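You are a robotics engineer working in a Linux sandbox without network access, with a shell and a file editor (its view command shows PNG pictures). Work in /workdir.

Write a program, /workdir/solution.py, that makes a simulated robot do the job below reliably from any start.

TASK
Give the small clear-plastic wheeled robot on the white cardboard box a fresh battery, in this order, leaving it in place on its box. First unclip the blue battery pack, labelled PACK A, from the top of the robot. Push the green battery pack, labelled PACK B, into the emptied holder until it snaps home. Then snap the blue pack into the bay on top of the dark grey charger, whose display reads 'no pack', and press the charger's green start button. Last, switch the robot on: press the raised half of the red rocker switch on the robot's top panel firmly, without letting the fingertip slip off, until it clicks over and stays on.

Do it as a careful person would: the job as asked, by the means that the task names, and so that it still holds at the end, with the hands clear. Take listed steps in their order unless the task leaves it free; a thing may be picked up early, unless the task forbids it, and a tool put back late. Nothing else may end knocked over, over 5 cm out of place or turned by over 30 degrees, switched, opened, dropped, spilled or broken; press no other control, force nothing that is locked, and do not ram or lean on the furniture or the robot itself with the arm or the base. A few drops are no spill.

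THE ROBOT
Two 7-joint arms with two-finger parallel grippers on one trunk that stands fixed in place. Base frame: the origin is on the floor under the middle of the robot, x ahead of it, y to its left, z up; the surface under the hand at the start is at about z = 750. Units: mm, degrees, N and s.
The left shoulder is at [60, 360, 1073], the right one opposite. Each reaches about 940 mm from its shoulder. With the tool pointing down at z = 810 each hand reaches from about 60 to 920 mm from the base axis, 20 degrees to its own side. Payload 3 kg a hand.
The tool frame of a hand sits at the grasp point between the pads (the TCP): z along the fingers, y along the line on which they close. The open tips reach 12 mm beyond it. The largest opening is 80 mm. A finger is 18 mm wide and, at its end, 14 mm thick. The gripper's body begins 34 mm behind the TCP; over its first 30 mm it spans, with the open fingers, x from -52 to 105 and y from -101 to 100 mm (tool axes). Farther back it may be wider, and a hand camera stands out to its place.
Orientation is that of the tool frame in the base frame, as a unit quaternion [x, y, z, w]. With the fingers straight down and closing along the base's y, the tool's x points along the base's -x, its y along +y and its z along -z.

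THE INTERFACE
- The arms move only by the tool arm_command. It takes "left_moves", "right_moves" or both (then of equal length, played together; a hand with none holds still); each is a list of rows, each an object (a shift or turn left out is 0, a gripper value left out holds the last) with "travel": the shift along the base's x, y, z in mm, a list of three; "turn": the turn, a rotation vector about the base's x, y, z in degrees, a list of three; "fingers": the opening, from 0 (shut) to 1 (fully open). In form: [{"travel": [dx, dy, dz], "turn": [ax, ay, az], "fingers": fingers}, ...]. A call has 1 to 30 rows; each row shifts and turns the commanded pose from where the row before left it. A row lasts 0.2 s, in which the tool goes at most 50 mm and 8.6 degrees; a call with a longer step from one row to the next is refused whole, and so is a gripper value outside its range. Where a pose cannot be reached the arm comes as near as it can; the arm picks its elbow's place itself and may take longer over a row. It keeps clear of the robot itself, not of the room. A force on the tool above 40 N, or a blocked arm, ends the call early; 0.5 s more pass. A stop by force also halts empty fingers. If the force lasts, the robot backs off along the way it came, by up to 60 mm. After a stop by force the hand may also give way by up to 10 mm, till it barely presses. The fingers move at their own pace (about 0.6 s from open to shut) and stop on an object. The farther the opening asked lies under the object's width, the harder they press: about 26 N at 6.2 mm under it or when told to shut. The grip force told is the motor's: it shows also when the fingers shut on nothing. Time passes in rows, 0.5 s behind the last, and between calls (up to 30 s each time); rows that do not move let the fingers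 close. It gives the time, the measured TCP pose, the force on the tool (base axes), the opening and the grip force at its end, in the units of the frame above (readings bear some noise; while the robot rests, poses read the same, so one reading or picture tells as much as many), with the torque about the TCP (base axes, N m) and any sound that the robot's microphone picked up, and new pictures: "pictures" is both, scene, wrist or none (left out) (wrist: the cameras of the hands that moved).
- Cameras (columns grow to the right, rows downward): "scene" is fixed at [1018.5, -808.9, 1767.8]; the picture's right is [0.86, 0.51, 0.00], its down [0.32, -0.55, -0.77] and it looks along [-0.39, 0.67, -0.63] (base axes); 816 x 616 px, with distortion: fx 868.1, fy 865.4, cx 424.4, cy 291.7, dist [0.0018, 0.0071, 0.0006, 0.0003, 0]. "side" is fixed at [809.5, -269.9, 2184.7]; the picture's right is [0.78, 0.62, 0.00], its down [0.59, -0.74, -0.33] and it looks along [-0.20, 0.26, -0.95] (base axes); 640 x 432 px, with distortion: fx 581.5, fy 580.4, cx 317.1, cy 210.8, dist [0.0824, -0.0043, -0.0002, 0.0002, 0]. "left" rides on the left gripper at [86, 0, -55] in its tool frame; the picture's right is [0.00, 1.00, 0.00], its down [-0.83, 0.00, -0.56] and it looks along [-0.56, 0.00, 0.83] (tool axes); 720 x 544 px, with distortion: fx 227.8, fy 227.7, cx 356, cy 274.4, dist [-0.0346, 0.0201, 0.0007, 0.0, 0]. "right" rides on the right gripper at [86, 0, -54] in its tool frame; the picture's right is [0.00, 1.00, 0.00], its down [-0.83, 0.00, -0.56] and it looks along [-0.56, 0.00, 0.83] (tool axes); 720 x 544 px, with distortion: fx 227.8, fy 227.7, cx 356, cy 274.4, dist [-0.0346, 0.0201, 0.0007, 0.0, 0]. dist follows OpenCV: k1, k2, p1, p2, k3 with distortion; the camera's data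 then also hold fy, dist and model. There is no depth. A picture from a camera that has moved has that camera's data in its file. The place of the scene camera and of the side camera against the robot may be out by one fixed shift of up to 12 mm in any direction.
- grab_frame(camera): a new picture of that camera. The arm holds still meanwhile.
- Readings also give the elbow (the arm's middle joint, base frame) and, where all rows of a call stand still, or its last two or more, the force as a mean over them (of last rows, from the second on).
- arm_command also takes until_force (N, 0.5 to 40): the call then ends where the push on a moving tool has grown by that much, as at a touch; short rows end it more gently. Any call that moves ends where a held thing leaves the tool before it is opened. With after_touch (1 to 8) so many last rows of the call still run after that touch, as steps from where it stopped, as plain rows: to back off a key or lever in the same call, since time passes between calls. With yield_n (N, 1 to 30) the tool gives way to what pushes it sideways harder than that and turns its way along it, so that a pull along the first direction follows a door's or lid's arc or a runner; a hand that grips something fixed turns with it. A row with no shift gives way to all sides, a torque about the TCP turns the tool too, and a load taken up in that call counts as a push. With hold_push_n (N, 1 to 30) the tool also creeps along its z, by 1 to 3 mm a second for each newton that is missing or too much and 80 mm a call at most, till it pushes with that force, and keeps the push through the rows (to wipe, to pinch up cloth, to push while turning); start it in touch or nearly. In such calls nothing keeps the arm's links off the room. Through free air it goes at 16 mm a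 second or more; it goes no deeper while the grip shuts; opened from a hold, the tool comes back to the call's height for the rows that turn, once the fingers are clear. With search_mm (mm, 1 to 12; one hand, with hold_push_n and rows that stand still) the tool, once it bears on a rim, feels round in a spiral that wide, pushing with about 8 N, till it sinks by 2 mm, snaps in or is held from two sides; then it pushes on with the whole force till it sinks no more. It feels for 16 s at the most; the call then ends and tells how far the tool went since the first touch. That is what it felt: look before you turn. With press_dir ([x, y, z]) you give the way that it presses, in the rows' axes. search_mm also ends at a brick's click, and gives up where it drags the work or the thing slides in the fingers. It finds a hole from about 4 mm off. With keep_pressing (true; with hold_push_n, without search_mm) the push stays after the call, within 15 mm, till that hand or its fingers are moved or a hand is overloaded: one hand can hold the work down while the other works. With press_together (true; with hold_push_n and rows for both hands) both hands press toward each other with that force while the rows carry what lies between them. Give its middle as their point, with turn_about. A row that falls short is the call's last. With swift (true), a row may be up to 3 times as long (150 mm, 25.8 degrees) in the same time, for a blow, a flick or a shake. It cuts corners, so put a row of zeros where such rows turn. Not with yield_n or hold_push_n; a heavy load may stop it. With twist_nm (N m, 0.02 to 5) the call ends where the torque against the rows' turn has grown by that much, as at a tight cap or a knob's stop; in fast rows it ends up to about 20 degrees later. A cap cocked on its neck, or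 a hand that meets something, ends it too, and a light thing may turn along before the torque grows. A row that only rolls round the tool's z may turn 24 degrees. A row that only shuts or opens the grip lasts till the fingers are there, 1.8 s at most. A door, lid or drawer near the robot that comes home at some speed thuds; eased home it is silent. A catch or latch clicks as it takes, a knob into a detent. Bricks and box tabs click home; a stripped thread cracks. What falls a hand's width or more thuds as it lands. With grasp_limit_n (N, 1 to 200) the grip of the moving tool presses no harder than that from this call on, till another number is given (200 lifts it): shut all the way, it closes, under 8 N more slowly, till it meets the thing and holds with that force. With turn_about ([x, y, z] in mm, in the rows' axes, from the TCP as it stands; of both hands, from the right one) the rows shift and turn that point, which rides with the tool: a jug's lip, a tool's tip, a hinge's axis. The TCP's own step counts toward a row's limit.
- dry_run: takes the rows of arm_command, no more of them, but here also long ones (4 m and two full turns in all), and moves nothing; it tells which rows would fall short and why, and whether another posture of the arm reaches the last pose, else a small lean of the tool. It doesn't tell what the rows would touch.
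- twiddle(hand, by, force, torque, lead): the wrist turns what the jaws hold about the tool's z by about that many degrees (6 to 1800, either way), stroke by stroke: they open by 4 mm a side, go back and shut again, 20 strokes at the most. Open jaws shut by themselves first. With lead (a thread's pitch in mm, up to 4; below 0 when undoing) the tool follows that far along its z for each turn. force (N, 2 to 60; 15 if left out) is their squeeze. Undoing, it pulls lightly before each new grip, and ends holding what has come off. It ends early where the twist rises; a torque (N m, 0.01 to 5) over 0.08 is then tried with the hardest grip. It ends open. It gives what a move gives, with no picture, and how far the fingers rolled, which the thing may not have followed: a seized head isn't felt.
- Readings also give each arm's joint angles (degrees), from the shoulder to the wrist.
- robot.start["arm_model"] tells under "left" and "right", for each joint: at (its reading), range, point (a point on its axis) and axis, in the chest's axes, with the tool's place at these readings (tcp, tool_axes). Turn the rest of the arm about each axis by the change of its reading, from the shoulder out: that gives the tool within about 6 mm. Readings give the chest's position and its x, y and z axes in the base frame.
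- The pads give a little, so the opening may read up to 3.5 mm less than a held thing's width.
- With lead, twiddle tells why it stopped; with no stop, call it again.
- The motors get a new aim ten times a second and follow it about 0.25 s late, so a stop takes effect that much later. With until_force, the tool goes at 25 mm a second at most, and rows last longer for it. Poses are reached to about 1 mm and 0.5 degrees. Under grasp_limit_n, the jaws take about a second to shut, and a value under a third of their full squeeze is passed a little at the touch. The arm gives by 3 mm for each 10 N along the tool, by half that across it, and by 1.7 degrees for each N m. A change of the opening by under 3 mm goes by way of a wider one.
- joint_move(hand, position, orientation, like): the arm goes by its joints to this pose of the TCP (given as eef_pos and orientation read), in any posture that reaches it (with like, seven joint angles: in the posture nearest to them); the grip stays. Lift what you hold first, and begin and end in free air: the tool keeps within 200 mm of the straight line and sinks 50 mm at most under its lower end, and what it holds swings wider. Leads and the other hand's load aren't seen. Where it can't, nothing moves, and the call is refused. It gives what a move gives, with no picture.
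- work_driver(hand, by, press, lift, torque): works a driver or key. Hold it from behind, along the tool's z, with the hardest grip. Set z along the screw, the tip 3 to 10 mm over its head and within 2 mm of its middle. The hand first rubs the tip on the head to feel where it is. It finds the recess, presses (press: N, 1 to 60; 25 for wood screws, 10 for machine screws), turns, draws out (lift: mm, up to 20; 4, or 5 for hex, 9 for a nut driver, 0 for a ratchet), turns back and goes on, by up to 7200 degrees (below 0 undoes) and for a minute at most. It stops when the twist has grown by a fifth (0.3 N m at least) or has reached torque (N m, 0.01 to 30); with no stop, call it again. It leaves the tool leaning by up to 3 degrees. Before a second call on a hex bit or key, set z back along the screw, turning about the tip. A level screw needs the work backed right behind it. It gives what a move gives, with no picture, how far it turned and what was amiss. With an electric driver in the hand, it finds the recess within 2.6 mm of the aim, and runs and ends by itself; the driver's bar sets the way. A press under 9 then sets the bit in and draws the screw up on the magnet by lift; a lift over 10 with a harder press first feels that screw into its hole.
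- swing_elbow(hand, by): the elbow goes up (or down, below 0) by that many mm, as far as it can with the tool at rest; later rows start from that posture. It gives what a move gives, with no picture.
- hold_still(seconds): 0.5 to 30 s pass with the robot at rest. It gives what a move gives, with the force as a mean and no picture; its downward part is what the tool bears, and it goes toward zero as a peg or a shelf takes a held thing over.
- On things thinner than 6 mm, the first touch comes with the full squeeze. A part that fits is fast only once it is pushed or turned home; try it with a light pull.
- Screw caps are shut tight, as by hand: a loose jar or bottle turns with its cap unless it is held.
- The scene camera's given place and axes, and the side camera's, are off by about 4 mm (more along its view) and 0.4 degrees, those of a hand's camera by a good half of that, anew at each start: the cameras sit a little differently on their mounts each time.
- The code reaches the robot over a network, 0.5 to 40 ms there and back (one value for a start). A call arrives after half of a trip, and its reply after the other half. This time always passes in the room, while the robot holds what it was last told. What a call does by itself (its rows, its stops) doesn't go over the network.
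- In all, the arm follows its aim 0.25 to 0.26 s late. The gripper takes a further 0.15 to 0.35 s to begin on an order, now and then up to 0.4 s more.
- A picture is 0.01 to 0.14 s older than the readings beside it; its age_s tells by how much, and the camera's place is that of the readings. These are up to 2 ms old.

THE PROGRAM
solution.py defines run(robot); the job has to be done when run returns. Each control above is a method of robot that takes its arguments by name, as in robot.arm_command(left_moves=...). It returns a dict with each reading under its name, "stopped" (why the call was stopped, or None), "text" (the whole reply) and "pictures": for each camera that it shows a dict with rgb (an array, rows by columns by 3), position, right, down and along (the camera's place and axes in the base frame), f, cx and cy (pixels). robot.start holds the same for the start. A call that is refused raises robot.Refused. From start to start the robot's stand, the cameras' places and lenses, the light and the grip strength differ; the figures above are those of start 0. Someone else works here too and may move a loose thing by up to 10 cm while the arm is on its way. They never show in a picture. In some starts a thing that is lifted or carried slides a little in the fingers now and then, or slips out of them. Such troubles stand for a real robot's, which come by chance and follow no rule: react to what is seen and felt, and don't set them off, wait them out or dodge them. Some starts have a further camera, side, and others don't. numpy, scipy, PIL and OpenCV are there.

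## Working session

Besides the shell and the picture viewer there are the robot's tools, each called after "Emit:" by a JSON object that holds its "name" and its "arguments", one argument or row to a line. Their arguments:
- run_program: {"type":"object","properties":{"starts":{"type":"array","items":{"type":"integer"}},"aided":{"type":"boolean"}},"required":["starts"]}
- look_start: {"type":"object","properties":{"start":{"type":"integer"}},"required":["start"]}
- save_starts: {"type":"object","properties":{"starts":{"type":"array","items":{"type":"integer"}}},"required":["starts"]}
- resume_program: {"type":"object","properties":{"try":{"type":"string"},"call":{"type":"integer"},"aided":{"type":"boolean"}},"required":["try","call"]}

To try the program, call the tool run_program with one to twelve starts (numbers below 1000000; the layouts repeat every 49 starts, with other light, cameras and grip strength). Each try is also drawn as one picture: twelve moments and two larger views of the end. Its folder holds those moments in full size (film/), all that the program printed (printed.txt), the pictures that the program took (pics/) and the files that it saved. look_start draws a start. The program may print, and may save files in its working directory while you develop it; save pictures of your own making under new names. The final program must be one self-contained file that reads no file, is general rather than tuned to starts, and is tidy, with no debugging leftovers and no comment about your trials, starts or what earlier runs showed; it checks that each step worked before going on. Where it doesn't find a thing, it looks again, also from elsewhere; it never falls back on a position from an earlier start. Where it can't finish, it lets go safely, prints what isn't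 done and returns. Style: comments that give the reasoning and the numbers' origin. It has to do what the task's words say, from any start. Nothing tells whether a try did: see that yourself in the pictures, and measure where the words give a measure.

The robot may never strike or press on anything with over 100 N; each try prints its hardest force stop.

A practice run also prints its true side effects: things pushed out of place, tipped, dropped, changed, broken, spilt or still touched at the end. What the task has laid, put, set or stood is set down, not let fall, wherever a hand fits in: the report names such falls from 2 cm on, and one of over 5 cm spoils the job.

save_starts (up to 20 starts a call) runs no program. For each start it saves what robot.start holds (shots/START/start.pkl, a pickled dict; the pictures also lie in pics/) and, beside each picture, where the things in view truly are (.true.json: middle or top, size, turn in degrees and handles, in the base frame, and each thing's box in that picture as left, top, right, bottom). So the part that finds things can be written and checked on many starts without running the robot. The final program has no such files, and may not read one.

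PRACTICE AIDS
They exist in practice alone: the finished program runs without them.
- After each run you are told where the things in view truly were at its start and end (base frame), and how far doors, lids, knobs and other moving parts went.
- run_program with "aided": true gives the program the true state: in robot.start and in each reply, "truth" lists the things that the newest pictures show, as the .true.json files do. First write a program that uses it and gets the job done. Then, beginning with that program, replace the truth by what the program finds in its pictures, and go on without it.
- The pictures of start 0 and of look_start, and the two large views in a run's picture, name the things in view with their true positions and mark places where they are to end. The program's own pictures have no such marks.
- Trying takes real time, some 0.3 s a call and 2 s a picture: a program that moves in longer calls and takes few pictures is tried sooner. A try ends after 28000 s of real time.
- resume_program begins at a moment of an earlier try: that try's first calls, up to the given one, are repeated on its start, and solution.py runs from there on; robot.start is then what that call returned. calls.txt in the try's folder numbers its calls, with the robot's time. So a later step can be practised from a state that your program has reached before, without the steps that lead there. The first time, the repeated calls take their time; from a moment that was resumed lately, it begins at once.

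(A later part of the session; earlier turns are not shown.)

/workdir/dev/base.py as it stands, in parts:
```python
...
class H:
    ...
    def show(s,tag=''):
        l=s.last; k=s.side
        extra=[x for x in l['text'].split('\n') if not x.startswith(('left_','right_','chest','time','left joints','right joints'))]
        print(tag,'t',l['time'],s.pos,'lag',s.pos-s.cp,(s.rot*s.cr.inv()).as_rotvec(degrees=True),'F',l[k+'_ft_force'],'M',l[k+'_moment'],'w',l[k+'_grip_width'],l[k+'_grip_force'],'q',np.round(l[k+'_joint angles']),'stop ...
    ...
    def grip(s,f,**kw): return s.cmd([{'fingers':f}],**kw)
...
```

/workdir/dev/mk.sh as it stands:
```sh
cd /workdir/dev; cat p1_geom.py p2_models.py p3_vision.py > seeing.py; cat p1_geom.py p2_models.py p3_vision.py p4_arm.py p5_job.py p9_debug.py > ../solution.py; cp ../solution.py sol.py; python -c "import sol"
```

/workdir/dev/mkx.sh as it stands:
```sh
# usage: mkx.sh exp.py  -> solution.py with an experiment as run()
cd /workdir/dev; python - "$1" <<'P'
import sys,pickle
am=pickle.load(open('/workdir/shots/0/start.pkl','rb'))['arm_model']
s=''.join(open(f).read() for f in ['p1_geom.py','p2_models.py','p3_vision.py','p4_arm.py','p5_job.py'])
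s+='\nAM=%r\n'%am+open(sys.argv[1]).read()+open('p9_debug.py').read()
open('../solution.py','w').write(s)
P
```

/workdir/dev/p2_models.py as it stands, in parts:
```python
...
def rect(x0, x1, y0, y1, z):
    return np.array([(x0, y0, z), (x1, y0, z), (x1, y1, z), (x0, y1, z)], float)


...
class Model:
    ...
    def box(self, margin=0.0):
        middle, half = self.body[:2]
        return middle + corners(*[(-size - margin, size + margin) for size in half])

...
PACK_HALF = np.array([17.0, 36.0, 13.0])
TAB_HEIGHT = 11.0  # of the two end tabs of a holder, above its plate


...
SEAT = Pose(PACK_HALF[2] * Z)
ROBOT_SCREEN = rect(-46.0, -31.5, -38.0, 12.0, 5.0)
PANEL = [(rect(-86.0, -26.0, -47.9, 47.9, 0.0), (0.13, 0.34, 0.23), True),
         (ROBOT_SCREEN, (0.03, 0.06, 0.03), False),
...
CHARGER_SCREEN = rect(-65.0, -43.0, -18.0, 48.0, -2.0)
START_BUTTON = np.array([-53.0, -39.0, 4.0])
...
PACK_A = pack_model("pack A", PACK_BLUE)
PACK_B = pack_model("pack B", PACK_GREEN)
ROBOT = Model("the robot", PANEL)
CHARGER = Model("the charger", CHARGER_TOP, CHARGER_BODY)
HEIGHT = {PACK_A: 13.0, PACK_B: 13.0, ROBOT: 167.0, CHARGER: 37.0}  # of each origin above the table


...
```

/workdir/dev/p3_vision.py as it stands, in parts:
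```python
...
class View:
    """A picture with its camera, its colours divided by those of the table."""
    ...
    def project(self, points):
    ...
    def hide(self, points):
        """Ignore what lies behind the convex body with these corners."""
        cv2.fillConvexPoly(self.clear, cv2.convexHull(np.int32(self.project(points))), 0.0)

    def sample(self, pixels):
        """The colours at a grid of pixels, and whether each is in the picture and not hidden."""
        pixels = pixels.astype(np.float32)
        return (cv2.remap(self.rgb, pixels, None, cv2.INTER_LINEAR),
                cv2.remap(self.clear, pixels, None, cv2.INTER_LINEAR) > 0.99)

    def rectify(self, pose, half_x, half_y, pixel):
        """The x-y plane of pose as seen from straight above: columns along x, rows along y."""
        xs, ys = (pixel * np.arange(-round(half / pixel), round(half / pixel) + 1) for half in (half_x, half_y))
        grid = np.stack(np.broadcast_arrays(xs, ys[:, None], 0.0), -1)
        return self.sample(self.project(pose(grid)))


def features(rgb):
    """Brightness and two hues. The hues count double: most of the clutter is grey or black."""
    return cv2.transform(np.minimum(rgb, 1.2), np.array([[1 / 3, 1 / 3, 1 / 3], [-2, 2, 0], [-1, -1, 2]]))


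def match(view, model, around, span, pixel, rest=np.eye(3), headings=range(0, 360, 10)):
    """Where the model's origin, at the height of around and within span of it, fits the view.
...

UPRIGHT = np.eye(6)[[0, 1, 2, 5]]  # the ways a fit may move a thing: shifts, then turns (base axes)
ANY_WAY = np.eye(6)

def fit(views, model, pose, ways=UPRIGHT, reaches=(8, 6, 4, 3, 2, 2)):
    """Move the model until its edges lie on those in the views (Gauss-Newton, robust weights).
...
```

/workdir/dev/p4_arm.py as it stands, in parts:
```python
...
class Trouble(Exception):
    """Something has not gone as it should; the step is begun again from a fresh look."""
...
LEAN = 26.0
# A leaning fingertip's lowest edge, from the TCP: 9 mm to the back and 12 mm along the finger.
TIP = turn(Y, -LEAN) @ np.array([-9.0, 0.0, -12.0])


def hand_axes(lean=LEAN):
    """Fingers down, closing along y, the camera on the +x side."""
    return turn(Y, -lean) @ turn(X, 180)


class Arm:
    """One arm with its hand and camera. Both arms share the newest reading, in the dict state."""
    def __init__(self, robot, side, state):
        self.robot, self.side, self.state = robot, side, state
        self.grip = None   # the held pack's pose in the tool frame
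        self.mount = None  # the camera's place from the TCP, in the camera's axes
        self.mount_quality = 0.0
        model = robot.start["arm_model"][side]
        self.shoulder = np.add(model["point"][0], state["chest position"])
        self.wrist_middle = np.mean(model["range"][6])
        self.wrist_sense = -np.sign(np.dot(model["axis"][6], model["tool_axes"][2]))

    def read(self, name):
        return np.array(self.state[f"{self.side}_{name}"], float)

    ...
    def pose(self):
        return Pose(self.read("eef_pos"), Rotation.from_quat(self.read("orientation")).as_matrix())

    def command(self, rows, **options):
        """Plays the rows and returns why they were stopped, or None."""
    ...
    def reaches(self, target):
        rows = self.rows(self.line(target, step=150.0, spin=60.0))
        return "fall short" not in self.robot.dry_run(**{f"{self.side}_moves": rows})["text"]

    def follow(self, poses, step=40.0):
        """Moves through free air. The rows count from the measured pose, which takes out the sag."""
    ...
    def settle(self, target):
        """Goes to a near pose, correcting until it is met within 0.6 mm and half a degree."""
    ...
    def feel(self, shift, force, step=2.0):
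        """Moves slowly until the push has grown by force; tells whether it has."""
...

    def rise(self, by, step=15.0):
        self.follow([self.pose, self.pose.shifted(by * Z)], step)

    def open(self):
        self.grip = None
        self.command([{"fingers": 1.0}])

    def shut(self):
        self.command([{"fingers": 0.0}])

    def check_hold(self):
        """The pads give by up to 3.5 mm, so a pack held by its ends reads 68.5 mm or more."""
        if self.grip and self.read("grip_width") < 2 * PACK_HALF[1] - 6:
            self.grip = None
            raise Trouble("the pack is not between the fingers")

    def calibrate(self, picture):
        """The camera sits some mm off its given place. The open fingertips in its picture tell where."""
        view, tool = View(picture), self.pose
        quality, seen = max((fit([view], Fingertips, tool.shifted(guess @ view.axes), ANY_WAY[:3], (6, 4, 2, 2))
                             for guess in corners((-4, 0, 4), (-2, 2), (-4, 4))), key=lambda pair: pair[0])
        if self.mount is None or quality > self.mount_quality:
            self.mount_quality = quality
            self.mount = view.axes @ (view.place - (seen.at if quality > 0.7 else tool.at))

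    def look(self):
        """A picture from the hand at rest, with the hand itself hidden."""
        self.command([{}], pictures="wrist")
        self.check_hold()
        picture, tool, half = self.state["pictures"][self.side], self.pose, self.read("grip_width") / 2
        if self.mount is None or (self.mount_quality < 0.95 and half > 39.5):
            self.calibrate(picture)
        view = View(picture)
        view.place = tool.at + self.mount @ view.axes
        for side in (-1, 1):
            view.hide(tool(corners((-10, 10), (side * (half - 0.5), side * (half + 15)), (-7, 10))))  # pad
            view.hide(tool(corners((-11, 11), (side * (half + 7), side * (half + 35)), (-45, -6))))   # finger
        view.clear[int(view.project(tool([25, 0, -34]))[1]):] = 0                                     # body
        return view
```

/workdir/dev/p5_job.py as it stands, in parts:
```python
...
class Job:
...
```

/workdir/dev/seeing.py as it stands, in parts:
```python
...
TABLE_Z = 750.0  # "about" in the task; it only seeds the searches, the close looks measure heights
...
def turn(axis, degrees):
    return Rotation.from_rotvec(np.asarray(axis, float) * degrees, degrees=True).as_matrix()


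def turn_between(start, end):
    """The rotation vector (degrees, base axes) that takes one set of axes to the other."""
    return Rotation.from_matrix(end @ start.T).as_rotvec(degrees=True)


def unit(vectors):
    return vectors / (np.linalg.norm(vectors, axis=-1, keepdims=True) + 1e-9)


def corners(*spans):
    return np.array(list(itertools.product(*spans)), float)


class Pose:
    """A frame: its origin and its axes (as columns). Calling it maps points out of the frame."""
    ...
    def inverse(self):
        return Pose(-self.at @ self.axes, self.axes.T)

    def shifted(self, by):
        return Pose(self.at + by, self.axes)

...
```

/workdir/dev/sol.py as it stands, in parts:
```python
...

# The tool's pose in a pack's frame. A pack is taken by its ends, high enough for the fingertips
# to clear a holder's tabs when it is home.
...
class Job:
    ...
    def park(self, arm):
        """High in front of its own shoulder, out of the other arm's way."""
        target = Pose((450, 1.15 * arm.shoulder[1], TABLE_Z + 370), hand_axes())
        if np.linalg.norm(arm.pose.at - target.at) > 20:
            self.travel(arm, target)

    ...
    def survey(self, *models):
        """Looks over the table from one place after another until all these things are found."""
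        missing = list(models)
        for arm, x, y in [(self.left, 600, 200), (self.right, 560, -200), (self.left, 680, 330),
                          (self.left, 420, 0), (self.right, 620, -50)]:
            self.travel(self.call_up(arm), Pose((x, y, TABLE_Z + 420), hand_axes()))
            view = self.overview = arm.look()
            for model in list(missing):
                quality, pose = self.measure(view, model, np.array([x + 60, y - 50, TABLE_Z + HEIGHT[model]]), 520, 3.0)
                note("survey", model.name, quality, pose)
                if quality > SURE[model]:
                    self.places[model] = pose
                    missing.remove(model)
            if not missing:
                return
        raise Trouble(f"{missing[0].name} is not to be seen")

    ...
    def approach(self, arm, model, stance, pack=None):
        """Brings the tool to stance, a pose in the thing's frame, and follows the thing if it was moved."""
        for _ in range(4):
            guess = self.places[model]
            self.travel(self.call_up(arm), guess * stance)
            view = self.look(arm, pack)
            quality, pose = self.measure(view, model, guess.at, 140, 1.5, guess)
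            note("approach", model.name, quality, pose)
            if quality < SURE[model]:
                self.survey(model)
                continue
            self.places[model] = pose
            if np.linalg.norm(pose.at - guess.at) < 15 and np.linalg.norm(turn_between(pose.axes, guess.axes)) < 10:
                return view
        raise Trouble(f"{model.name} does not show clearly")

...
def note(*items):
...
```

View /tmp/v/a.png

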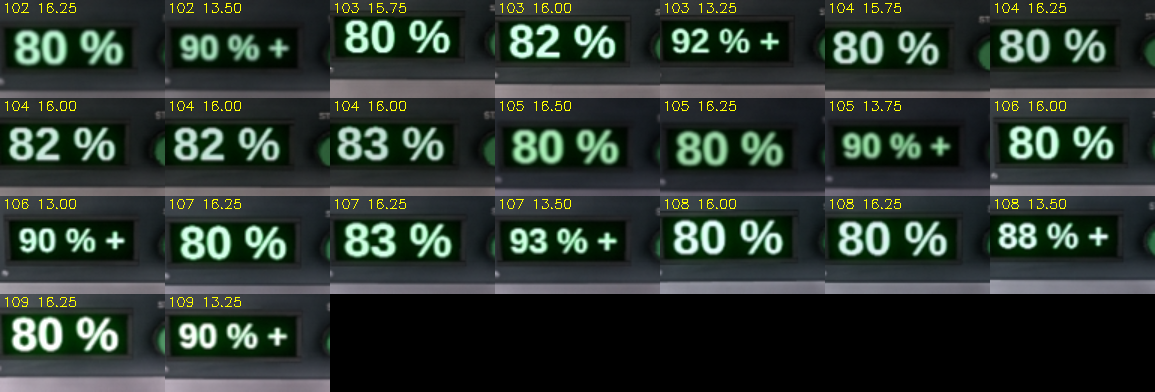

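```bash
cd /workdir/runs; for r in 014_start10[34578]; do echo $r; grep -E "click|^lettering" $r/log.txt | sed -E 's/ r\[[^]]*\]//' | cut -c1-70 | head -n -3; done
```

```text
014_start103
lettering 15.75 0.38 1.65
  #80 t144.6 ['heard: click, click']
press ['click', 'click'] [-0.1, -0.5, 1.3] [ 0.3 -0.3  0.8]
lettering 16.00 0.36 1.53
  #92 t163.8 ['heard: click']
press ['click'] [-0.6, 0.2, 1.0] [ 0.4 -0.8  1.5]
lettering 13.25 0.26 1.72
014_start104
lettering 15.75 0.39 1.60
  #83 t143.2 ['heard: click']
press ['click'] [-1.2, -0.6, 1.0] [0.8 0.8 1.9]
lettering 16.25 0.39 1.61
  #95 t161.8 ['heard: click, click']
press ['click', 'click'] [-1.2, 0.0, 0.8] [-0.3  1.4  2.9]
lettering 16.00 0.38 1.61
  #104 t178.6 ['heard: click, click']
press ['click', 'click'] [-0.6, 0.6, 1.0] [0.2 0.7 2.2]
lettering 16.00 0.38 1.61
014_start105
lettering 16.50 0.47 1.80
  #81 t145.0 ['heard: click']
press ['click'] [-0.5, -0.7, 1.6] [ 0.7 -0.1  1.7]
lettering 16.25 0.46 1.79
  #93 t164.0 ['heard: click']
press ['click'] [-0.7, 0.4, 1.3] [-0.1  1.1  1.4]
lettering 13.75 0.33 1.74
014_start107
lettering 16.25 0.40 1.48
  #80 t142.8 ['heard: click']
press ['click'] [-0.1, -0.5, 1.3] [0.9 0.2 2.4]
  #81 t144.3 ['heard: click']
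lettering 16.25 0.39 1.54
  #92 t161.6 ['heard: click']
press ['click'] [-1.0, -0.7, 0.8] [-0.2 -0.6  2.3]
lettering 13.50 0.28 1.50
014_start108
lettering 16.00 0.37 1.48
  #77 t143.4 ['heard: click, click']
press ['click', 'click'] [0.4, -0.0, 1.8] [0.  0.  1.9]
lettering 16.25 0.38 1.49
  #89 t162.4 ['heard: click, click, click']
press ['click', 'click', 'click'] [0.5, 0.2, 2.0] [ 0.4 -0.2  1.6]
lettering 13.50 0.27 1.45
```

```bash
cd /workdir/dev; cat > x1.py <<'E'
def run(robot):
    robot.start.setdefault("arm_model", AM)
    job = Job(robot); a = job.right
    button = np.array([583.0, -189.0, 791.0])
    def T(z): return {"travel": [0, 0, z]}
    for name, lean, rows, kw in [
        ("26 s1 d6", 26, [T(-1)] * 9 + [T(0)] * 2 + [T(12)], {}),
        ("26 s1 d4", 26, [T(-1)] * 7 + [T(0)] * 2 + [T(12)], {}),
        ("0 s1 d6", 0, [T(-1)] * 9 + [T(0)] * 2 + [T(12)], {}),
        ("0 s1 d4", 0, [T(-1)] * 7 + [T(0)] * 2 + [T(12)], {}),
        ("0 s2 d5", 0, [T(-2)] * 4 + [T(0)] * 2 + [T(12)], {}),
        ("0 s.5 d6", 0, [T(-.5)] * 18 + [T(0)] * 2 + [T(12)], {}),
        ("0 hold6", 0, [T(0)] * 8, dict(hold_push_n=6)),
        ("0 hold6keep", 0, [T(0)] * 8, dict(hold_push_n=6, keep_pressing=True)),
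        ("0 until8", 0, [T(-1)] * 14, dict(until_force=8))]:
        tip = turn(Y, -lean) @ np.array([-9.0 * (lean > 0), 0.0, -12.0])
        top = Pose(button - tip + 3 * Z, hand_axes(lean)); out = []
        a.follow([a.pose, a.pose.shifted(8 * Z), top.shifted(8 * Z)])
        for _ in range(8):
            a.settle(top); job.state["sounds"] = []
            s = a.command(rows, **kw); z = a.pose.at[2] - top.at[2] + 3; f = a.read("ft_force")[2]
            n = len(job.state["sounds"])
            if z < 3: a.rise(12)
            out.append(f"{n}+{len(job.state['sounds']) - n}" + ("" if not s or "as much" in s else "!" + s[-12:]) + (f"({z:.1f},{f:.0f})" if kw and len(out) < 3 else ""))
        print(name, "|", " ".join(out))
E
sh mkx.sh x1.py
```

```text
(no output)
```

Emit:
{"name": "resume_program", "arguments": {
  "try": "009_start101",
  "call": 72
}}

```text
start 101: the program ran to its end; ended at 490 s after 314 calls; force stops 1, the hardest at 40 N; side effects: none; picture: runs/015_start101/film.png
truly, at the start (base frame, mm): wheeled chassis middle [831.0, 338.0, 857.0], turned -90.0 degrees; pack charger middle [613.0, -150.0, 774.0], turned -90.0 degrees; charger start button middle [583.0, -189.0, 785.0], slid to -0.0 (shut 0.0, open 2.0); chassis power switch middle [808.0, 366.0, 924.0], turned to -12.0 degrees (shut -12.0, open 12.0); spare battery pack middle [575.0, -15.0, 763.0], turned -66.0 degrees; orange ball middle [575.0, 330.0, 785.0], turned -90.0 degrees
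truly, at the end (base frame, mm): wheeled chassis middle [831.0, 339.0, 857.0], turned -90.0 degrees; pack charger middle [614.0, -149.0, 774.0], turned -90.0 degrees; charger start button middle [584.0, -188.0, 785.0], slid to -0.0 (shut 0.0, open 2.0); chassis power switch middle [808.0, 367.0, 924.0], turned to -12.0 degrees (shut -12.0, open 12.0); battery pack middle [638.0, -149.0, 800.0], turned -91.0 degrees; motor lead middle [541.0, -243.0, 751.0], turned -65.0 degrees; board on its block middle [560.0, -340.0, 757.0], turned -90.0 degrees; wood offcut middle [681.0, -53.0, 751.0], turned -90.0 degrees; pack charger plug middle [740.0, -310.0, 835.0], turned -90.0 degrees; pack charger cord middle [678.0, -355.0, 756.0]; hex key middle [680.0, 30.0, 752.0], turned -85.0 degrees; wood offcut middle [703.0, 110.0, 751.0], turned -50.0 degrees; red spare wheel middle [590.0, 140.0, 758.0], turned -90.0 degrees; orange ball middle [575.0, 330.0, 785.0], turned -90.0 degrees; iron cord middle [607.0, -557.0, 756.0]; blue spare wheel middle [560.0, 465.0, 758.0], turned -90.0 degrees
truly, parts that move: charger start button slides from 0 (shut) to 2 (open) mm: -0 at the start, -0 to 2 on the way, -0 at the end; chassis power switch turns from -12 (shut) to 12 (open) degrees: -12 at the start, -12 to -12 on the way, -12 at the end
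26 s1 d6 | 1+0 1+0 2+0 2+0 1+0 3+0 1+0 1+0
26 s1 d4 | 3+0 2+0 2+0 1+0 1+0 2+0 2+0 1+0
0 s1 d6 | 2+0 2+0 1+0 1+0 1+0 1+0 1+0 1+0
0 s1 d4 | 1+0 3+0 1+0 1+0 1+0 3+0 2+0 1+0
0 s2 d5 | 1+0 2+0 1+0 1+0 1+0 2+0 1+0 3+1!measured one
0 s.5 d6 | 4+0 4+0 2+0 1+0 1+0 1+0 3+0 2+0
0 hold6 | 1+0(-1.6,6) 1+0(-1.4,7) 1+0(-1.5,6) 1+0 1+0 1+0 1+0 1+0
0 hold6keep | 1+0(-1.6,7) 1+0(-1.7,6) 1+0(-1.7,6) 1+0 1+0 1+0 1+0 1+0
0 until8 | 1+0(-1.2,2) 1+0(-1.3,2) 1+0(-1.3,1) 1+0 2+0 1+0 1+0 2+0
```

```bash
cd /workdir/runs; grep -l "held 0.97 \[2.1" 014*/log.txt; grep -v pic $(grep -l "held 0.97 \[2.1" 014*/log.txt) | head -24 | cut -c1-130; echo; grep -A4 -B3 "in2" 014_start104/log.txt | cut -c1-130; grep -h -E "^(survey|approach|hover) " 014*/log.txt | sed -E 's/ \[.*//' | awk '{q=$NF; $NF=""; if(!($0 in m)||q<m[$0])m[$0]=q} END{for(k in m)print k,m[k]}'; grep -h spot 014*/log.txt
```

```text
014_start109/log.txt
survey the robot 0.96 [924.0, 232.7, 917.0] r[0.0, 0.0, -0.1]
survey the charger 0.93 [686.1, -247.0, 787.0] r[0.0, 0.0, 0.1]
survey pack B 0.94 [625.9, -113.0, 763.0] r[0.0, 0.0, 23.8]
spot 71.15 [736.0, 96.9, 763.0] r[0.0, 0.0, 0.0]
approach the robot 0.78 [924.5, 232.4, 917.0] r[0.0, 0.0, 0.1]
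  #16 t40.9 ['heard: pop']
held 0.96 [-1.4, -0.1, -0.0] r[-0.1, 1.1, -0.2]
held 0.96 [-1.2, -0.1, -0.2] r[-0.0, 0.4, -0.1]
set down 0 [738.4, 96.0, 763.4] r[-0.3, 0.0, -0.0]
approach pack B 0.99 [624.7, -115.0, 762.7] r[0.0, 0.0, 23.9]
held 0.97 [2.1, 0.1, -1.9] r[-0.0, -0.2, -0.0]
held 0.90 [2.2, 0.0, -2.0] r[0.1, -0.2, 0.2]
approach the robot 0.93 [924.7, 231.9, 918.4] r[0.0, 0.0, -0.1]
held 0.91 [1.3, 0.0, -1.4] r[-0.1, 1.1, -0.1]
hover 0.84 [923.7, 232.4, 917.2] r[0.0, 0.0, -0.2]
in1 [] [-0.6, -0.4, 2.4] r[-0.3, -0.8, 0.0] [-0.8  1.4  0.7] [ 0.04  0.   -0.02]
  #47 t89.6 ['heard: snap']
in2 ['snap'] [1.4, -0.6, -2.0] r[0.2, -0.7, -0.2] [-1.5  0.3  0.9] [-0.17 -0.07 -0.01]
approach pack A 0.99 [738.4, 95.0, 762.8] r[-0.3, 0.0, 0.0]
held 0.94 [-0.6, -0.2, -0.1] r[-0.0, 0.3, 0.1]
held 0.97 [-0.2, -0.1, -0.4] r[-0.2, 0.2, -0.1]
approach the charger 0.96 [686.4, -250.7, 787.3] r[0.0, 0.0, 0.0]
held 0.98 [-0.6, -0.2, -0.1] r[-0.0, 1.6, 0.2]
hover 0.96 [686.4, -250.1, 786.7] r[0.0, 0.0, -0.0]

held 0.92 [-0.1, 0.1, 0.0] r[-0.2, 0.2, 0.3]
hover 0.89 [924.1, 233.2, 916.9] r[0.0, 0.0, 0.2]
in1 [] [0.9, 0.2, 2.2] r[0.1, 0.2, 0.3] [-1.8 -0.4  1.4] [ 0.02  0.1  -0.05]
in2 [] [1.7, -0.1, -2.5] r[0.1, -0.5, 0.2] [0.4 0.7 1.6] [0.01 0.06 0.02]
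  #46 t86.5 ['heard: snap']
  #50 t96.8 ['pic']
approach pack A 0.98 [528.2, -15.1, 763.0] r[0.0, 0.0, 0.3]
  #59 t109.0 ['pic']
approach pack A  0.98
approach pack B  0.96
approach the robot  0.74
survey the robot  0.96
approach the charger  0.85
survey pack B  0.82
survey the charger  0.93
hover  0.83
spot 96.00 [788.0, -17.6, 763.0] r[0.0, 0.0, 0.0]
spot 99.94 [760.0, 35.5, 763.0] r[0.0, 0.0, 0.0]
spot 96.66 [528.0, -15.1, 763.0] r[0.0, 0.0, 0.0]
spot 72.00 [812.0, -13.9, 763.0] r[0.0, 0.0, 0.0]
spot 96.00 [788.0, 36.7, 763.0] r[0.0, 0.0, 0.0]
spot 94.34 [788.0, -16.5, 763.0] r[0.0, 0.0, 0.0]
spot 99.94 [760.0, 34.9, 763.0] r[0.0, 0.0, 0.0]
spot 71.15 [736.0, 96.9, 763.0] r[0.0, 0.0, 0.0]
```

```bash
cd /workdir/dev; python - <<'E'
s=open('p4_arm.py').read()
s=s.replace('''# A leaning fingertip's lowest edge, from the TCP: 9 mm to the back and 12 mm along the finger.
TIP = turn(Y, -LEAN) @ np.array([-9.0, 0.0, -12.0])
''','')
s=s.replace('''        self.grip = None   # the held pack's pose in the tool frame
''','''        self.pack = None   # what the hand holds,
        self.grip = None   # its pose in the tool frame,
        self.width = None  # and its width between the fingers
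''')
a=s.index("    def rise("); b=s.index("    def calibrate")
s=s[:a]+'''    def rise(self, by, step=15.0):
        self.follow([self.pose, self.pose.shifted(by * Z)], step)

    def open(self):
        self.pack = None
        self.command([{"fingers": 1.0}])

    def shut(self):
        self.command([{"fingers": 0.0}])

    def holds(self):
        """The pads give by up to 3.5 mm, and the reading bears some noise."""
        return self.pack is not None and abs(self.read("grip_width") - self.width) < 5

    def check_hold(self):
        if self.pack and not self.holds():
            raise Trouble(f"{self.pack.name} is not between the fingers")

'''+s[b:]
s=s.replace('''        self.command([{}], pictures="wrist")
        self.check_hold()
''','''        stopped = self.command([{}], pictures="wrist")
        self.check_hold()
        if stopped:
            raise Trouble(stopped)
''')
open('p4_arm.py','w').write(s)

s=open('p3_vision.py').read()
s=s.rstrip('\n')+'''


def best_fit(view, model, poses, ways=UPRIGHT):
    return max((fit([view], model, pose, ways) for pose in poses), key=lambda pair: pair[0], default=(0.0, None))


def face_label(view, pose):
    """Of the four ways a pack can lie in one outline, the one that puts its label where it shows."""
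    def evidence(trial):
        eye = trial.inverse()(view.place)
        if unit(eye - PACK_HALF * Z)[2] < 0.15:
            return 0.12  # a label that shows has some 0.4 of contrast, a plain face none
        lines = corners((-12.0, 9.0), np.linspace(-14, 14, 9), PACK_HALF[2:]).reshape(2, -1, 3)
        stripe, lettering = view.sample(view.project(trial(lines)))[0].mean((1, 2))
        return lettering - stripe

    return max((pose * Pose(axes=turn(axis, 180)) for axis in (0 * X, X, Y, Z)), key=evidence)


def half_height(axes):
    """How far a pack in this attitude reaches above and below its middle."""
    return np.abs(axes[2]) @ PACK_HALF


def find_pack(view, pack, supports, pixel, guesses, wanted):
    """A pack's best (quality, pose) on these supports, each a point on a surface and a span round it.

    Label up is tried first. Only a pack that has fallen lies on another face, or aslant.
    """
    def candidates(*rests):
        return [pose for rest in rests for point, span in supports
                for _, pose in match(view, pack, point + half_height(rest) * Z, span, pixel, rest)[:2] if wanted(pose)]

    upright = candidates(np.eye(3))
    upright += [pose * Pose(axes=turn(Z, 180)) for pose in upright] + guesses
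    near = pixel < 2
    ways = UPRIGHT if near else FLAT
    found = [best_fit(view, pack, upright, ways)]
    if found[-1][0] < 0.8:
        fallen = [face_label(view, pose) for pose in candidates(turn(Y, 90), turn(Y, 180), turn(X, 90))]
        found.append(best_fit(view, pack, fallen, ways))
        if found[-1][0] < 0.85 and near:
            found.append(best_fit(view, pack, upright + fallen, ANY_WAY))
    return max(found, key=lambda pair: pair[0])


'''
s=s.replace('''UPRIGHT = np.eye(6)[[0, 1, 2, 5]]  # the ways a fit may move a thing: shifts, then turns (base axes)
ANY_WAY = np.eye(6)''','''# The ways in which a fit may move a thing: three shifts, then three turns (base axes).
ANY_WAY = np.eye(6)
UPRIGHT = ANY_WAY[[0, 1, 2, 5]]
FLAT = ANY_WAY[[0, 1, 5]]  # from afar, a thing's size says little about its height''')
open('p3_vision.py','w').write(s)
E
cat > p5_job.py <<'E'
# ------------------------------------------------------------------------------------- the job

# The tool's pose in a pack's frame. A pack is taken by its ends, 3 mm over its top: with the pack
# home, the fingertips are then 3 mm clear of the holder's end tabs.
GRIP = Pose((-4.0, 0.0, 16.0), hand_axes())
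# Other leans, to get at a pack or to roll it over. Beyond 42 and -22 the hand's body or its
# camera would come within 10 mm of the table.
LEANS = (LEAN, 0.0, 42.0, -22.0)
HOVER = 60.0  # over the work: above the clutter on the table, with the whole thing in the picture
# The share of its edges that a thing must show. The packs are plainer, so they must show more.
SURE = {ROBOT: 0.6, CHARGER: 0.6, PACK_A: 0.72, PACK_B: 0.72}
ATTEMPTS = 6


def gap(pose, other):
    """The distance in mm and the angle in degrees between two poses."""
    return np.linalg.norm(pose.at - other.at), np.linalg.norm(turn_between(pose.axes, other.axes))


def close_to(pose, other, distance, angle):
    return np.all(np.less(gap(pose, other), (distance, angle)))


def landing(axes):
    """How well a pack lies once it is let go in this attitude, and the angle through which it tips.

    It tips onto the face that is under its middle. Label up ranks first, then a long side up.
    """
    axis = np.argmax(np.abs(axes[2]) / PACK_HALF)
    rank = (1, 3, 0 if axes[2, 2] > 0 else 2)[axis]
    return rank, round(np.degrees(np.arccos(min(abs(axes[2, axis]), 1))) / 10) * 10


class Job:
    def __init__(self, robot):
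        self.robot = robot
        self.state = dict(robot.start, sounds=[])
        self.left, self.right = self.arms = [Arm(robot, side, self.state) for side in ("left", "right")]
        self.places = {}          # where each thing was last seen
        self.overviews = []       # the views of the latest survey
        self.blocked = []         # places on the table that have proved not to be free
        self.failed_grasps = []   # tool poses at which the hand has met something
        self.idle_lettering = None

    def other(self, arm):
        return self.right if arm is self.left else self.left

    def middle(self, station):
        return self.places[station](MIDDLE[station])

    @property
    def table(self):
        return self.places[ROBOT].at[2] - HEIGHT[ROBOT] if ROBOT in self.places else TABLE_Z

    # ------------------------------------------------------------------------ getting about

    def travel(self, arm, target):
        """Up, across and down: low over the clutter, and over the robot where the hand is near it."""
        line = arm.line(target, step=35.0, spin=8.0)
        floors = self.table + np.array([HEIGHT[ROBOT], 0]) + 2 * PACK_HALF[2] + HOVER
        for pose in line:
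            # The robot is 110 mm in radius with its wheels, the hand 120 mm.
            away = np.linalg.norm((pose.at - self.middle(ROBOT))[:2]) if ROBOT in self.places else 0
            pose.at[2] = max(pose.at[2], np.interp(away, (230, 290), floors))
        arm.follow([arm.pose, *line, target])

    def park(self, arm):
        """High in front of its own shoulder, out of the other arm's way."""
        target = Pose((450, 1.15 * arm.shoulder[1], TABLE_Z + 370), hand_axes())
        if not close_to(arm.pose, target, 20, 10):
            self.travel(arm, target)

    def go(self, arm, target):
        self.park(self.other(arm))
        if not close_to(arm.pose, target, 8, 5):
            self.travel(arm, target)

    # ------------------------------------------------------------------------ finding things

    def look(self, arm):
        """A view from the hand. A held pack, which may have slid, is measured anew and then hidden."""
        view = arm.look()
        if arm.pack:
            guess = arm.pose * arm.grip
            quality, pose = fit([view], arm.pack, guess, ANY_WAY)
            if quality < 0.8:
                slides = [guess * Pose((x, 0, z), turn(Y, pitch)) for x, z, pitch in corners((-5, 0, 5), (-9, -4, 1), (-20, 0, 20))]
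                quality, pose = best_fit(view, arm.pack, [guess] + slides, ANY_WAY)
            note("held", quality, arm.pose.inverse() * pose * GRIP)
            arm.grip_seen = quality > 0.65
            if arm.grip_seen:
                arm.grip = arm.pose.inverse() * pose
            view.hide((arm.pose * arm.grip)(arm.pack.box(2.0)))
        return view

    def measure(self, view, model, around, span, guesses=(), doubted=()):
        """The thing's best (quality, pose) within span of the place around, leaving out the doubted places."""
        def wanted(pose):
            return all(np.linalg.norm((pose.at - place)[:2]) > 30 for place in doubted)

        pixel = 1.5 if span < 200 else 3.0
        foot = np.array([*around[:2], self.table])
        if model in MIDDLE:
            poses = [pose for _, pose in match(view, model, foot + HEIGHT[model] * Z, span, pixel) if wanted(pose)]
            return best_fit(view, model, poses + list(guesses), UPRIGHT if span < 200 else FLAT)
        tops = [self.middle(station) for station in MIDDLE if station in self.places]
        supports = [(foot, span)] + [(top, 90) for top in tops if np.linalg.norm((top - foot)[:2]) < span + 90]
        return find_pack(view, model, supports, pixel, list(guesses), wanted)

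    def survey_views(self):
        """Views of the table from one place after another, each with the place that it looks at."""
        for arm, x, y in [(self.left, 600, 200), (self.right, 560, -200), (self.left, 740, 330),
                          (self.left, 420, 0), (self.right, 660, -50)]:
            self.go(arm, Pose((x, y, TABLE_Z + (420 if x < 650 else 340)), hand_axes()))
            view = self.look(arm)
            self.overviews.append(view)
            yield view, np.array([x + 60, y - 50])
        self.park(self.right)
        yield View(self.robot.grab_frame(camera="scene")["pictures"]["scene"]), np.array([700, 100])

    def survey(self, models, doubted=()):
        missing = list(models)
        self.overviews = []
        for view, around in self.survey_views():
            for model in list(missing):
                quality, pose = self.measure(view, model, around, 520, doubted=doubted)
                note("survey", model.name, quality, pose)
                if quality > SURE[model]:
                    self.places[model] = pose
                    missing.remove(model)
            if not missing:
                return
        raise Trouble(f"{missing[0].name} is not to be seen")

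    def approach(self, model, stance):
        """Goes to stance(the thing's pose), an (arm, tool pose), until the thing is seen to be there.

        It may have been moved by 100 mm, so each look searches 140 mm round its last place.
        """
        doubted = []
        for attempt in range(ATTEMPTS):
            guess = self.places[model]
            arm, target = stance(guess)
            self.go(arm, target)
            view = self.look(arm)
            quality, pose = self.measure(view, model, guess.at, 140, [guess])
            note("approach", model.name, quality, pose)
            if quality < SURE[model]:
                doubted += [guess.at] if attempt else []
                self.survey([model], doubted)
                continue
            self.places[model] = pose
            if gap(pose, guess)[0] < 15 and (gap(pose, guess)[1] < 10 or pose.tilt > 10):
                return view
        raise Trouble(f"{model.name} does not show clearly")

    def visit(self, arm, station, stance):
        """Approaches a tool pose given in the station's frame."""
        return self.approach(station, lambda pose: (arm, pose * stance))

    def locate(self, arm, pack):
        """Approaches a pack from above, if possible as this arm would take it."""
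        def stance(pose):
            for hand, heading in itertools.product((arm, self.other(arm)), (pose.heading * (pose.tilt < 15), 0)):
                target = Pose(pose.at + HOVER * Z, turn(Z, heading)) * GRIP
                if hand.reaches(target):
                    return hand, target
            raise Trouble(f"{pack.name} is out of reach")

        self.approach(pack, stance)
        return self.places[pack]

    def free_spots(self, pack):
        """Places on the bare table that both hands reach, the roomy ones between robot and charger first."""
        between = (self.places[ROBOT].at + self.places[CHARGER].at) / 2
        plane, pixel = Pose((560, between[1], self.table)), 4.0
        bare = False
        for view in self.overviews:
            rgb, seen = view.rectify(plane, 320, 320, pixel)
            bare = bare | seen & (np.linalg.norm(features(rgb)[..., 1:], axis=-1) < 0.35) & (rgb.mean(-1) > 0.72)
        room = pixel * cv2.distanceTransform(np.pad(bare, 1).astype(np.uint8), cv2.DIST_L2, 5)[1:-1, 1:-1]
        rows, columns = np.indices(room.shape)
        spots = plane(pixel * np.stack([columns - columns.mean(), rows - rows.mean(), 0 * rows], -1))

        def distance(place):
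            return np.linalg.norm((spots - place)[..., :2], axis=-1)

        # The hand is 200 mm wide, and the robot's clear plates and white box look like the table.
        others = [self.places[model].at for model in (PACK_A, PACK_B) if model is not pack] + self.blocked
        for place, keep in [(self.middle(ROBOT), 230), (self.middle(CHARGER), 170)] + [(place, 130) for place in others]:
            room[distance(place) < keep] = 0
        worth = np.where(room > 45, np.minimum(room, 100) - 0.15 * distance(between), -np.inf)
        while np.isfinite(worth.max()):
            spot = spots[np.unravel_index(np.argmax(worth), worth.shape)]
            worth[distance(spot) < 40] = -np.inf
            if all(arm.reaches(GRIP.shifted(spot + 30 * X)) for arm in self.arms):
                yield spot

    # ------------------------------------------------------------------------ handling packs

    def grasps(self, arm, pose):
        """Ways to take a pack: (arm, tool pose, width, lean to set it down with), the best first.

        The best is that after which the pack lies best; for a pack label up, this arm's plain grip.
        """
        ways = [((0, 0, -1), arm, pose * GRIP, 2 * PACK_HALF[1], LEAN)] if pose.tilt < 15 else []
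        level_axes = np.argsort(np.abs(pose.axes[2]))[:2]
        for hand, axis, sign, lean in itertools.product((arm, self.other(arm)), level_axes, (1, -1), LEANS):
            across = sign * pose.axes[:, axis]
            up = unit(Z - across[2] * across)
            frame = Pose(pose.at, np.c_[np.cross(across, up), across, up])
            tool = frame * Pose((0, 0, half_height(frame.axes.T @ pose.axes) - 3), hand_axes(lean))
            outcome, set_lean = min((landing(hand_axes(new) @ tool.axes.T @ pose.axes), new) for new in LEANS)
            ways.append(((*outcome, LEANS.index(lean)), hand, tool, 2 * PACK_HALF[axis], set_lean))
        for _, hand, tool, width, set_lean in sorted(ways, key=lambda way: way[0]):
            tried = any(close_to(tool, failed, 12, 30) for failed in self.failed_grasps)
            if not tried and hand.reaches(tool) and hand.reaches(tool.shifted(HOVER * Z)):
                yield hand, tool, width, set_lean

    def lower(self, arm, target, force):
        """Down to target, feeling its way. Tells whether it got there."""
        if arm.feel(target.at + 14 * Z - arm.pose.at, force, step=5.0):
            return False
        arm.settle(target.shifted(14 * Z))
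        arm.feel(-14 * Z, force, step=3.0)
        return arm.pose.at[2] < target.at[2] + 3

    def take(self, arm, pack):
        """Takes the pack from where it lies. Returns the arm that has it and the lean to set it down with."""
        pose = self.locate(arm, pack)
        for hand, tool, width, set_lean in self.grasps(arm, pose):
            break
        else:
            self.failed_grasps = []
            raise Trouble(f"neither hand can get at {pack.name}")
        note("take", hand.side, pose.inverse() * tool * GRIP.inverse(), width, set_lean)
        self.go(hand, tool.shifted(HOVER * Z))
        hand.follow([hand.pose, tool.shifted(HOVER * Z)])
        if not self.lower(hand, tool, force=5.0):
            self.failed_grasps.append(tool)
            raise Trouble(f"the hand has met something on the way to {pack.name}")
        hand.shut()
        hand.pack, hand.grip, hand.width = pack, hand.pose.inverse() * pose, width
        if not hand.holds():
            hand.open()
            raise Trouble(f"the fingers have missed {pack.name}")
        hand.rise(24, step=3.0)  # slowly: a holder lets go at about 10 N
        hand.rise(HOVER - 24)
        self.look(hand)
        return hand, set_lean

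    def set_down(self, arm, lean):
        """Lays the held pack on a free place, turned as nearly as the wrist allows like the holders."""
        pack = arm.pack
        spots = list(itertools.islice(self.free_spots(pack), 1 if self.plain_grip(arm) else 12))
        attitude = Pose(axes=hand_axes(lean) @ arm.grip.axes)
        for heading, spot in itertools.product((0, 40, -40, 90, -90, attitude.heading), spots):
            axes = turn(Z, heading - attitude.heading) @ attitude.axes
            target = Pose(spot + half_height(axes) * Z, axes) * arm.grip.inverse()
            if arm.reaches(target) and arm.reaches(target.shifted(HOVER * Z)):
                break
        else:
            raise Trouble(f"there is no free place for {pack.name}")
        note("spot", target * arm.grip, lean)
        self.go(arm, target.shifted(HOVER * Z))
        self.look(arm)

        def height():
            pose = arm.pose * arm.grip
            return pose.at[2] - half_height(pose.axes) - self.table

        touched = arm.feel((8 - height()) * Z, force=4.0, step=5.0) or arm.feel(-20 * Z, force=3.0)
        if not touched or height() > 15:
            self.blocked.append(spot)
            raise Trouble(f"{pack.name} has not come down on the table")
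        self.release(arm)

    def release(self, arm):
        self.places[arm.pack] = arm.pose * arm.grip
        arm.open()
        arm.rise(HOVER)

    @staticmethod
    def plain_grip(arm):
        """Whether the pack sits in the fingers well enough to go into a holder."""
        return arm.grip_seen and close_to(arm.grip, GRIP.inverse(), 5, 7)

    def fetch(self, arm, pack):
        """Gets the pack into this arm's plain grip; one that lies badly is first moved, turned or rolled."""
        for _ in range(ATTEMPTS):
            hand, set_lean = self.take(arm, pack)
            if hand is arm and self.plain_grip(arm):
                return
            self.set_down(hand, set_lean)
        raise Trouble(f"{pack.name} can't be brought into a good grip")

    def push_in(self, arm, station):
        """Puts the held pack between the holder's end tabs, pushes it down and lets go."""
        # From beside the holder the pack does not hide it. The side is the one the packs come from.
        beside = Pose((-50, -90 if station is ROBOT else 60, 70)) * GRIP
        self.visit(arm, station, beside)
        # The tabs leave 2 mm of play each way; a pack that lands on one stops 10 mm too high.
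        for nudge in (0.0, 0.0, 1.5, -1.5, 3.0, -3.0):
            if not self.plain_grip(arm):
                raise Trouble(f"{arm.pack.name} has slid in the fingers")
            seat = self.places[station] * SEAT.shifted(nudge * Y)
            arm.settle((seat * arm.grip.inverse()).shifted(30 * Z))
            quality, pose = fit([self.look(arm)], station, self.places[station])
            note("hover", quality, pose)
            if quality < SURE[station] or not close_to(pose, self.places[station], 3, 2):
                self.visit(arm, station, beside)
                continue
            if not self.plain_grip(arm):
                continue
            target = seat * arm.grip.inverse()
            arm.settle(target.shifted(16 * Z))
            arm.feel(-19 * Z, force=8.0)
            note("in1", self.state["sounds"], seat.inverse() * arm.pose * arm.grip)
            if arm.pose.at[2] - target.at[2] > 7:
                arm.rise(15)
                continue
            if "snap" not in self.state["sounds"]:
                arm.feel(-20 * Z, force=18.0)  # over the catch, which takes about 10 N
                note("in2", self.state["sounds"], seat.inverse() * arm.pose * arm.grip)
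            self.release(arm)
            return
        raise Trouble(f"{arm.pack.name} does not go between the tabs")

    def poise(self, arm, point, heading, lean=LEAN):
        """Brings the shut fingertips 5 mm over a point. A leaning tip touches with its rear edge."""
        tip = np.array([-9.0 if lean else 0.0, 0.0, 12.0])
        target = Pose(point, turn(Z, heading) @ hand_axes(lean)) * Pose(-tip)
        self.go(arm, target.shifted(HOVER * Z))
        arm.shut()
        arm.settle(target.shifted(5 * Z))

    @staticmethod
    def withdraw(arm):
        """Straight up, so that the fingertip slides on nothing."""
        arm.rise(HOVER)
        arm.open()

    def install(self, arm, pack, station):
        self.fetch(arm, pack)
        self.state["sounds"] = []
        self.push_in(arm, station)
        pose = self.locate(arm, pack)
        seat = self.places[station] * SEAT
        if "snap" not in self.state["sounds"] and close_to(pose, seat, 9, 15):
            self.poise(arm, pose(PACK_HALF * Z), seat.heading)
            arm.feel(-28 * Z, force=20.0, step=1.5)
            self.withdraw(arm)
            pose = self.locate(arm, pack)
        note("seated", self.state["sounds"], seat.inverse() * pose)
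        # A catch snaps as it takes and pops as it lets go. The robot shifts by up to 2 mm on its box.
        catch = [sound for sound in self.state["sounds"] if sound in ("snap", "pop")]
        if catch[-1:] != ["snap"] or not close_to(pose, seat, 6, 6):
            raise Trouble(f"{pack.name} has not snapped home in {station.name}")

    def lettering(self, arm, station, screen):
        """The height in mm of what is lit on a station's display."""
        view = self.visit(arm, station, Pose((-60, 0, 85), hand_axes()))
        low, high = screen.min(0), screen.max(0)
        rgb, _ = view.rectify(self.places[station] * Pose((low + high) / 2), *((high - low)[:2] / 2 - 1), 0.25)
        lit = (rgb[..., 1] > 0.7) & (rgb[..., 1] > 1.1 * rgb[..., 0])
        note("lettering", 0.25 * np.sum(lit.mean(0) > 0.1))
        return 0.25 * np.sum(lit.mean(0) > 0.1)

    # ------------------------------------------------------------------------ the steps

    def find_things(self):
        self.survey([ROBOT, CHARGER, PACK_B])
        self.visit(self.left, ROBOT, (SEAT * GRIP).shifted(HOVER * Z))
        self.places[PACK_A] = self.places[ROBOT] * SEAT

    def unclip_old_pack(self):
        """Only the left hand reaches the robot, so it lays pack A on the table to be free for pack B."""
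        if self.places[PACK_A].at[2] > self.table + 60 or self.locate(self.left, PACK_A).at[2] > self.table + 60:
            self.set_down(*self.take(self.left, PACK_A))

    def fit_fresh_pack(self):
        self.install(self.left, PACK_B, ROBOT)

    def fit_old_pack(self):
        self.install(self.right, PACK_A, CHARGER)

    def start_charger(self):
        """The button toggles, so the display decides: "85 % +" is set a sixth smaller than "80 %"."""
        arm = self.right
        height = self.lettering(arm, CHARGER, CHARGER_SCREEN)
        self.idle_lettering = self.idle_lettering or height
        if height >= 0.92 * self.idle_lettering:
            # A steady 6 N holds the button (3 N) right down; a stop at a force would leave the
            # finger at its switching point, where it switches again.
            self.poise(arm, self.places[CHARGER](START_BUTTON), self.places[CHARGER].heading, lean=0.0)
            arm.command([{"travel": [0, 0, 0]}] * 8, hold_push_n=6.0)
            self.withdraw(arm)
            height = self.lettering(arm, CHARGER, CHARGER_SCREEN)
        if not 0 < height < 0.92 * self.idle_lettering:
            raise Trouble("the charger's display does not show charging")

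    def switch_on(self):
        arm = self.left
        self.visit(arm, ROBOT, Pose((-60, 0, 85), hand_axes()))
        self.poise(arm, self.places[ROBOT](ROCKER_RAISED_HALF), self.places[ROBOT].heading)
        arm.feel(-24 * Z, force=10.0, step=1.0)  # it clicks over at about 3 N
        self.withdraw(arm)
        if self.lettering(arm, ROBOT, ROBOT_SCREEN) < 3:
            raise Trouble("the robot's display has stayed dark")

    def clear_away(self):
        for arm in self.arms:
            self.park(arm)

    # ------------------------------------------------------------------------ after trouble

    def free_hands(self):
        """Lays down what is held, notes where a lost pack was last, and opens the fingers."""
        for arm in self.arms:
            if arm.holds():
                self.set_down(arm, min(LEANS, key=lambda lean: landing(hand_axes(lean) @ arm.grip.axes)))
            elif arm.pack:
                self.places[arm.pack] = Pose((arm.pose * arm.grip).at)
                arm.pack = None
            if arm.read("grip_width") < 75:
                arm.rise(20)
                arm.open()

    def attempt(self, step):
        for _ in range(ATTEMPTS):
            try:
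                self.free_hands()
                step()
                return True
            except (Trouble, self.robot.Refused) as trouble:
                print(f"Trouble: {trouble}.")
        return False

    def let_go(self):
        """The last resort: a pack that is still held is lowered where it is, until it rests."""
        for arm in self.arms:
            if arm.holds():
                arm.pack = None
                if arm.feel((self.table - arm.pose.at[2]) * Z, force=4.0, step=4.0):
                    arm.open()
        self.attempt(self.clear_away)


def run(robot):
    job = Job(robot)
    steps = [(job.find_things, "finding the robot, the charger and pack B"),
             (job.unclip_old_pack, "unclipping pack A"),
             (job.fit_fresh_pack, "snapping pack B into the robot"),
             (job.fit_old_pack, "snapping pack A into the charger"),
             (job.start_charger, "starting the charger"),
             (job.switch_on, "switching the robot on"),
             (job.clear_away, "taking the hands clear")]
    while steps and job.attempt(steps[0][0]):
        steps.pop(0)
    if steps:
        if not job.attempt(job.clear_away):
            job.let_go()
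        print("Not done: " + "; ".join(name for _, name in steps) + ".")
    else:
        print("Done: pack B is in the robot, pack A is charging and the robot is on.")
E
python - <<'E'
s=open('p2_models.py').read()
s=s.replace('''HEIGHT = {PACK_A: 13.0, PACK_B: 13.0, ROBOT: 167.0, CHARGER: 37.0}  # of each origin above the table
''','''HEIGHT = {ROBOT: 167.0, CHARGER: 37.0}                    # of the holder's plate above the table
MIDDLE = {ROBOT: (-43.0, 0.0, 0.0), CHARGER: (-24.0, 0.0, 0.0)}  # of the top, from the holder
''')
s=s.replace('''PANEL = [(rect(-86.0''','''# Where the rocker is pressed: 3 mm off its middle line, so that the shut fingers (28 mm wide)
# keep clear of the roller button beside it.
ROCKER_RAISED_HALF = np.array([-72.5, 37.0, 10.5])
PANEL = [(rect(-86.0''')
s=s.replace("TAB_HEIGHT = 11.0  # of the two end tabs of a holder, above its plate\n","")
open('p2_models.py','w').write(s)
s=open('p4_arm.py').read()
s=s.replace('''        self.width = None  # and its width between the fingers
''','''        self.width = None  # its width between the fingers,
        self.grip_seen = False  # and whether the last look has confirmed that pose
''')
open('p4_arm.py','w').write(s)
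E
sh mk.sh; cat > sm.sh <<'E'
# summary of runs: sm.sh 016
cd /workdir/runs; for r in $1_*; do echo "== $r $(tail -1 $r/printed.txt | cut -c1-60)"; grep -E "Trouble|Traceback|Error|stopped|thud|left the|broke" $r/log.txt | cut -c1-200; echo "   let: $(grep ^lettering $r/log.txt | awk '{printf "%s ",$2}') clicks: $(grep -o 'click' $r/log.txt | wc -l) takes: $(grep -c ^take $r/log.txt) surveys: $(grep -c ^survey $r/log.txt) appr: $(grep -c ^approach $r/log.txt) in1: $(grep -c ^in1 $r/log.txt) seated: $(grep ^seated $r/log.txt | sed -E 's/seated //; s/ r\[.*//' | tr -d "' " | tr '\n' ' ') maxheld: $(grep ^held $r/log.txt | tr -d '[],r' | awk '{for(i=3;i<=8;i++){a=$i<0?-$i:$i; if(a>m)m=a}; if(!q||$2<q)q=$2} END{print m, q}')"; done
E
```

```text
(no output)
```

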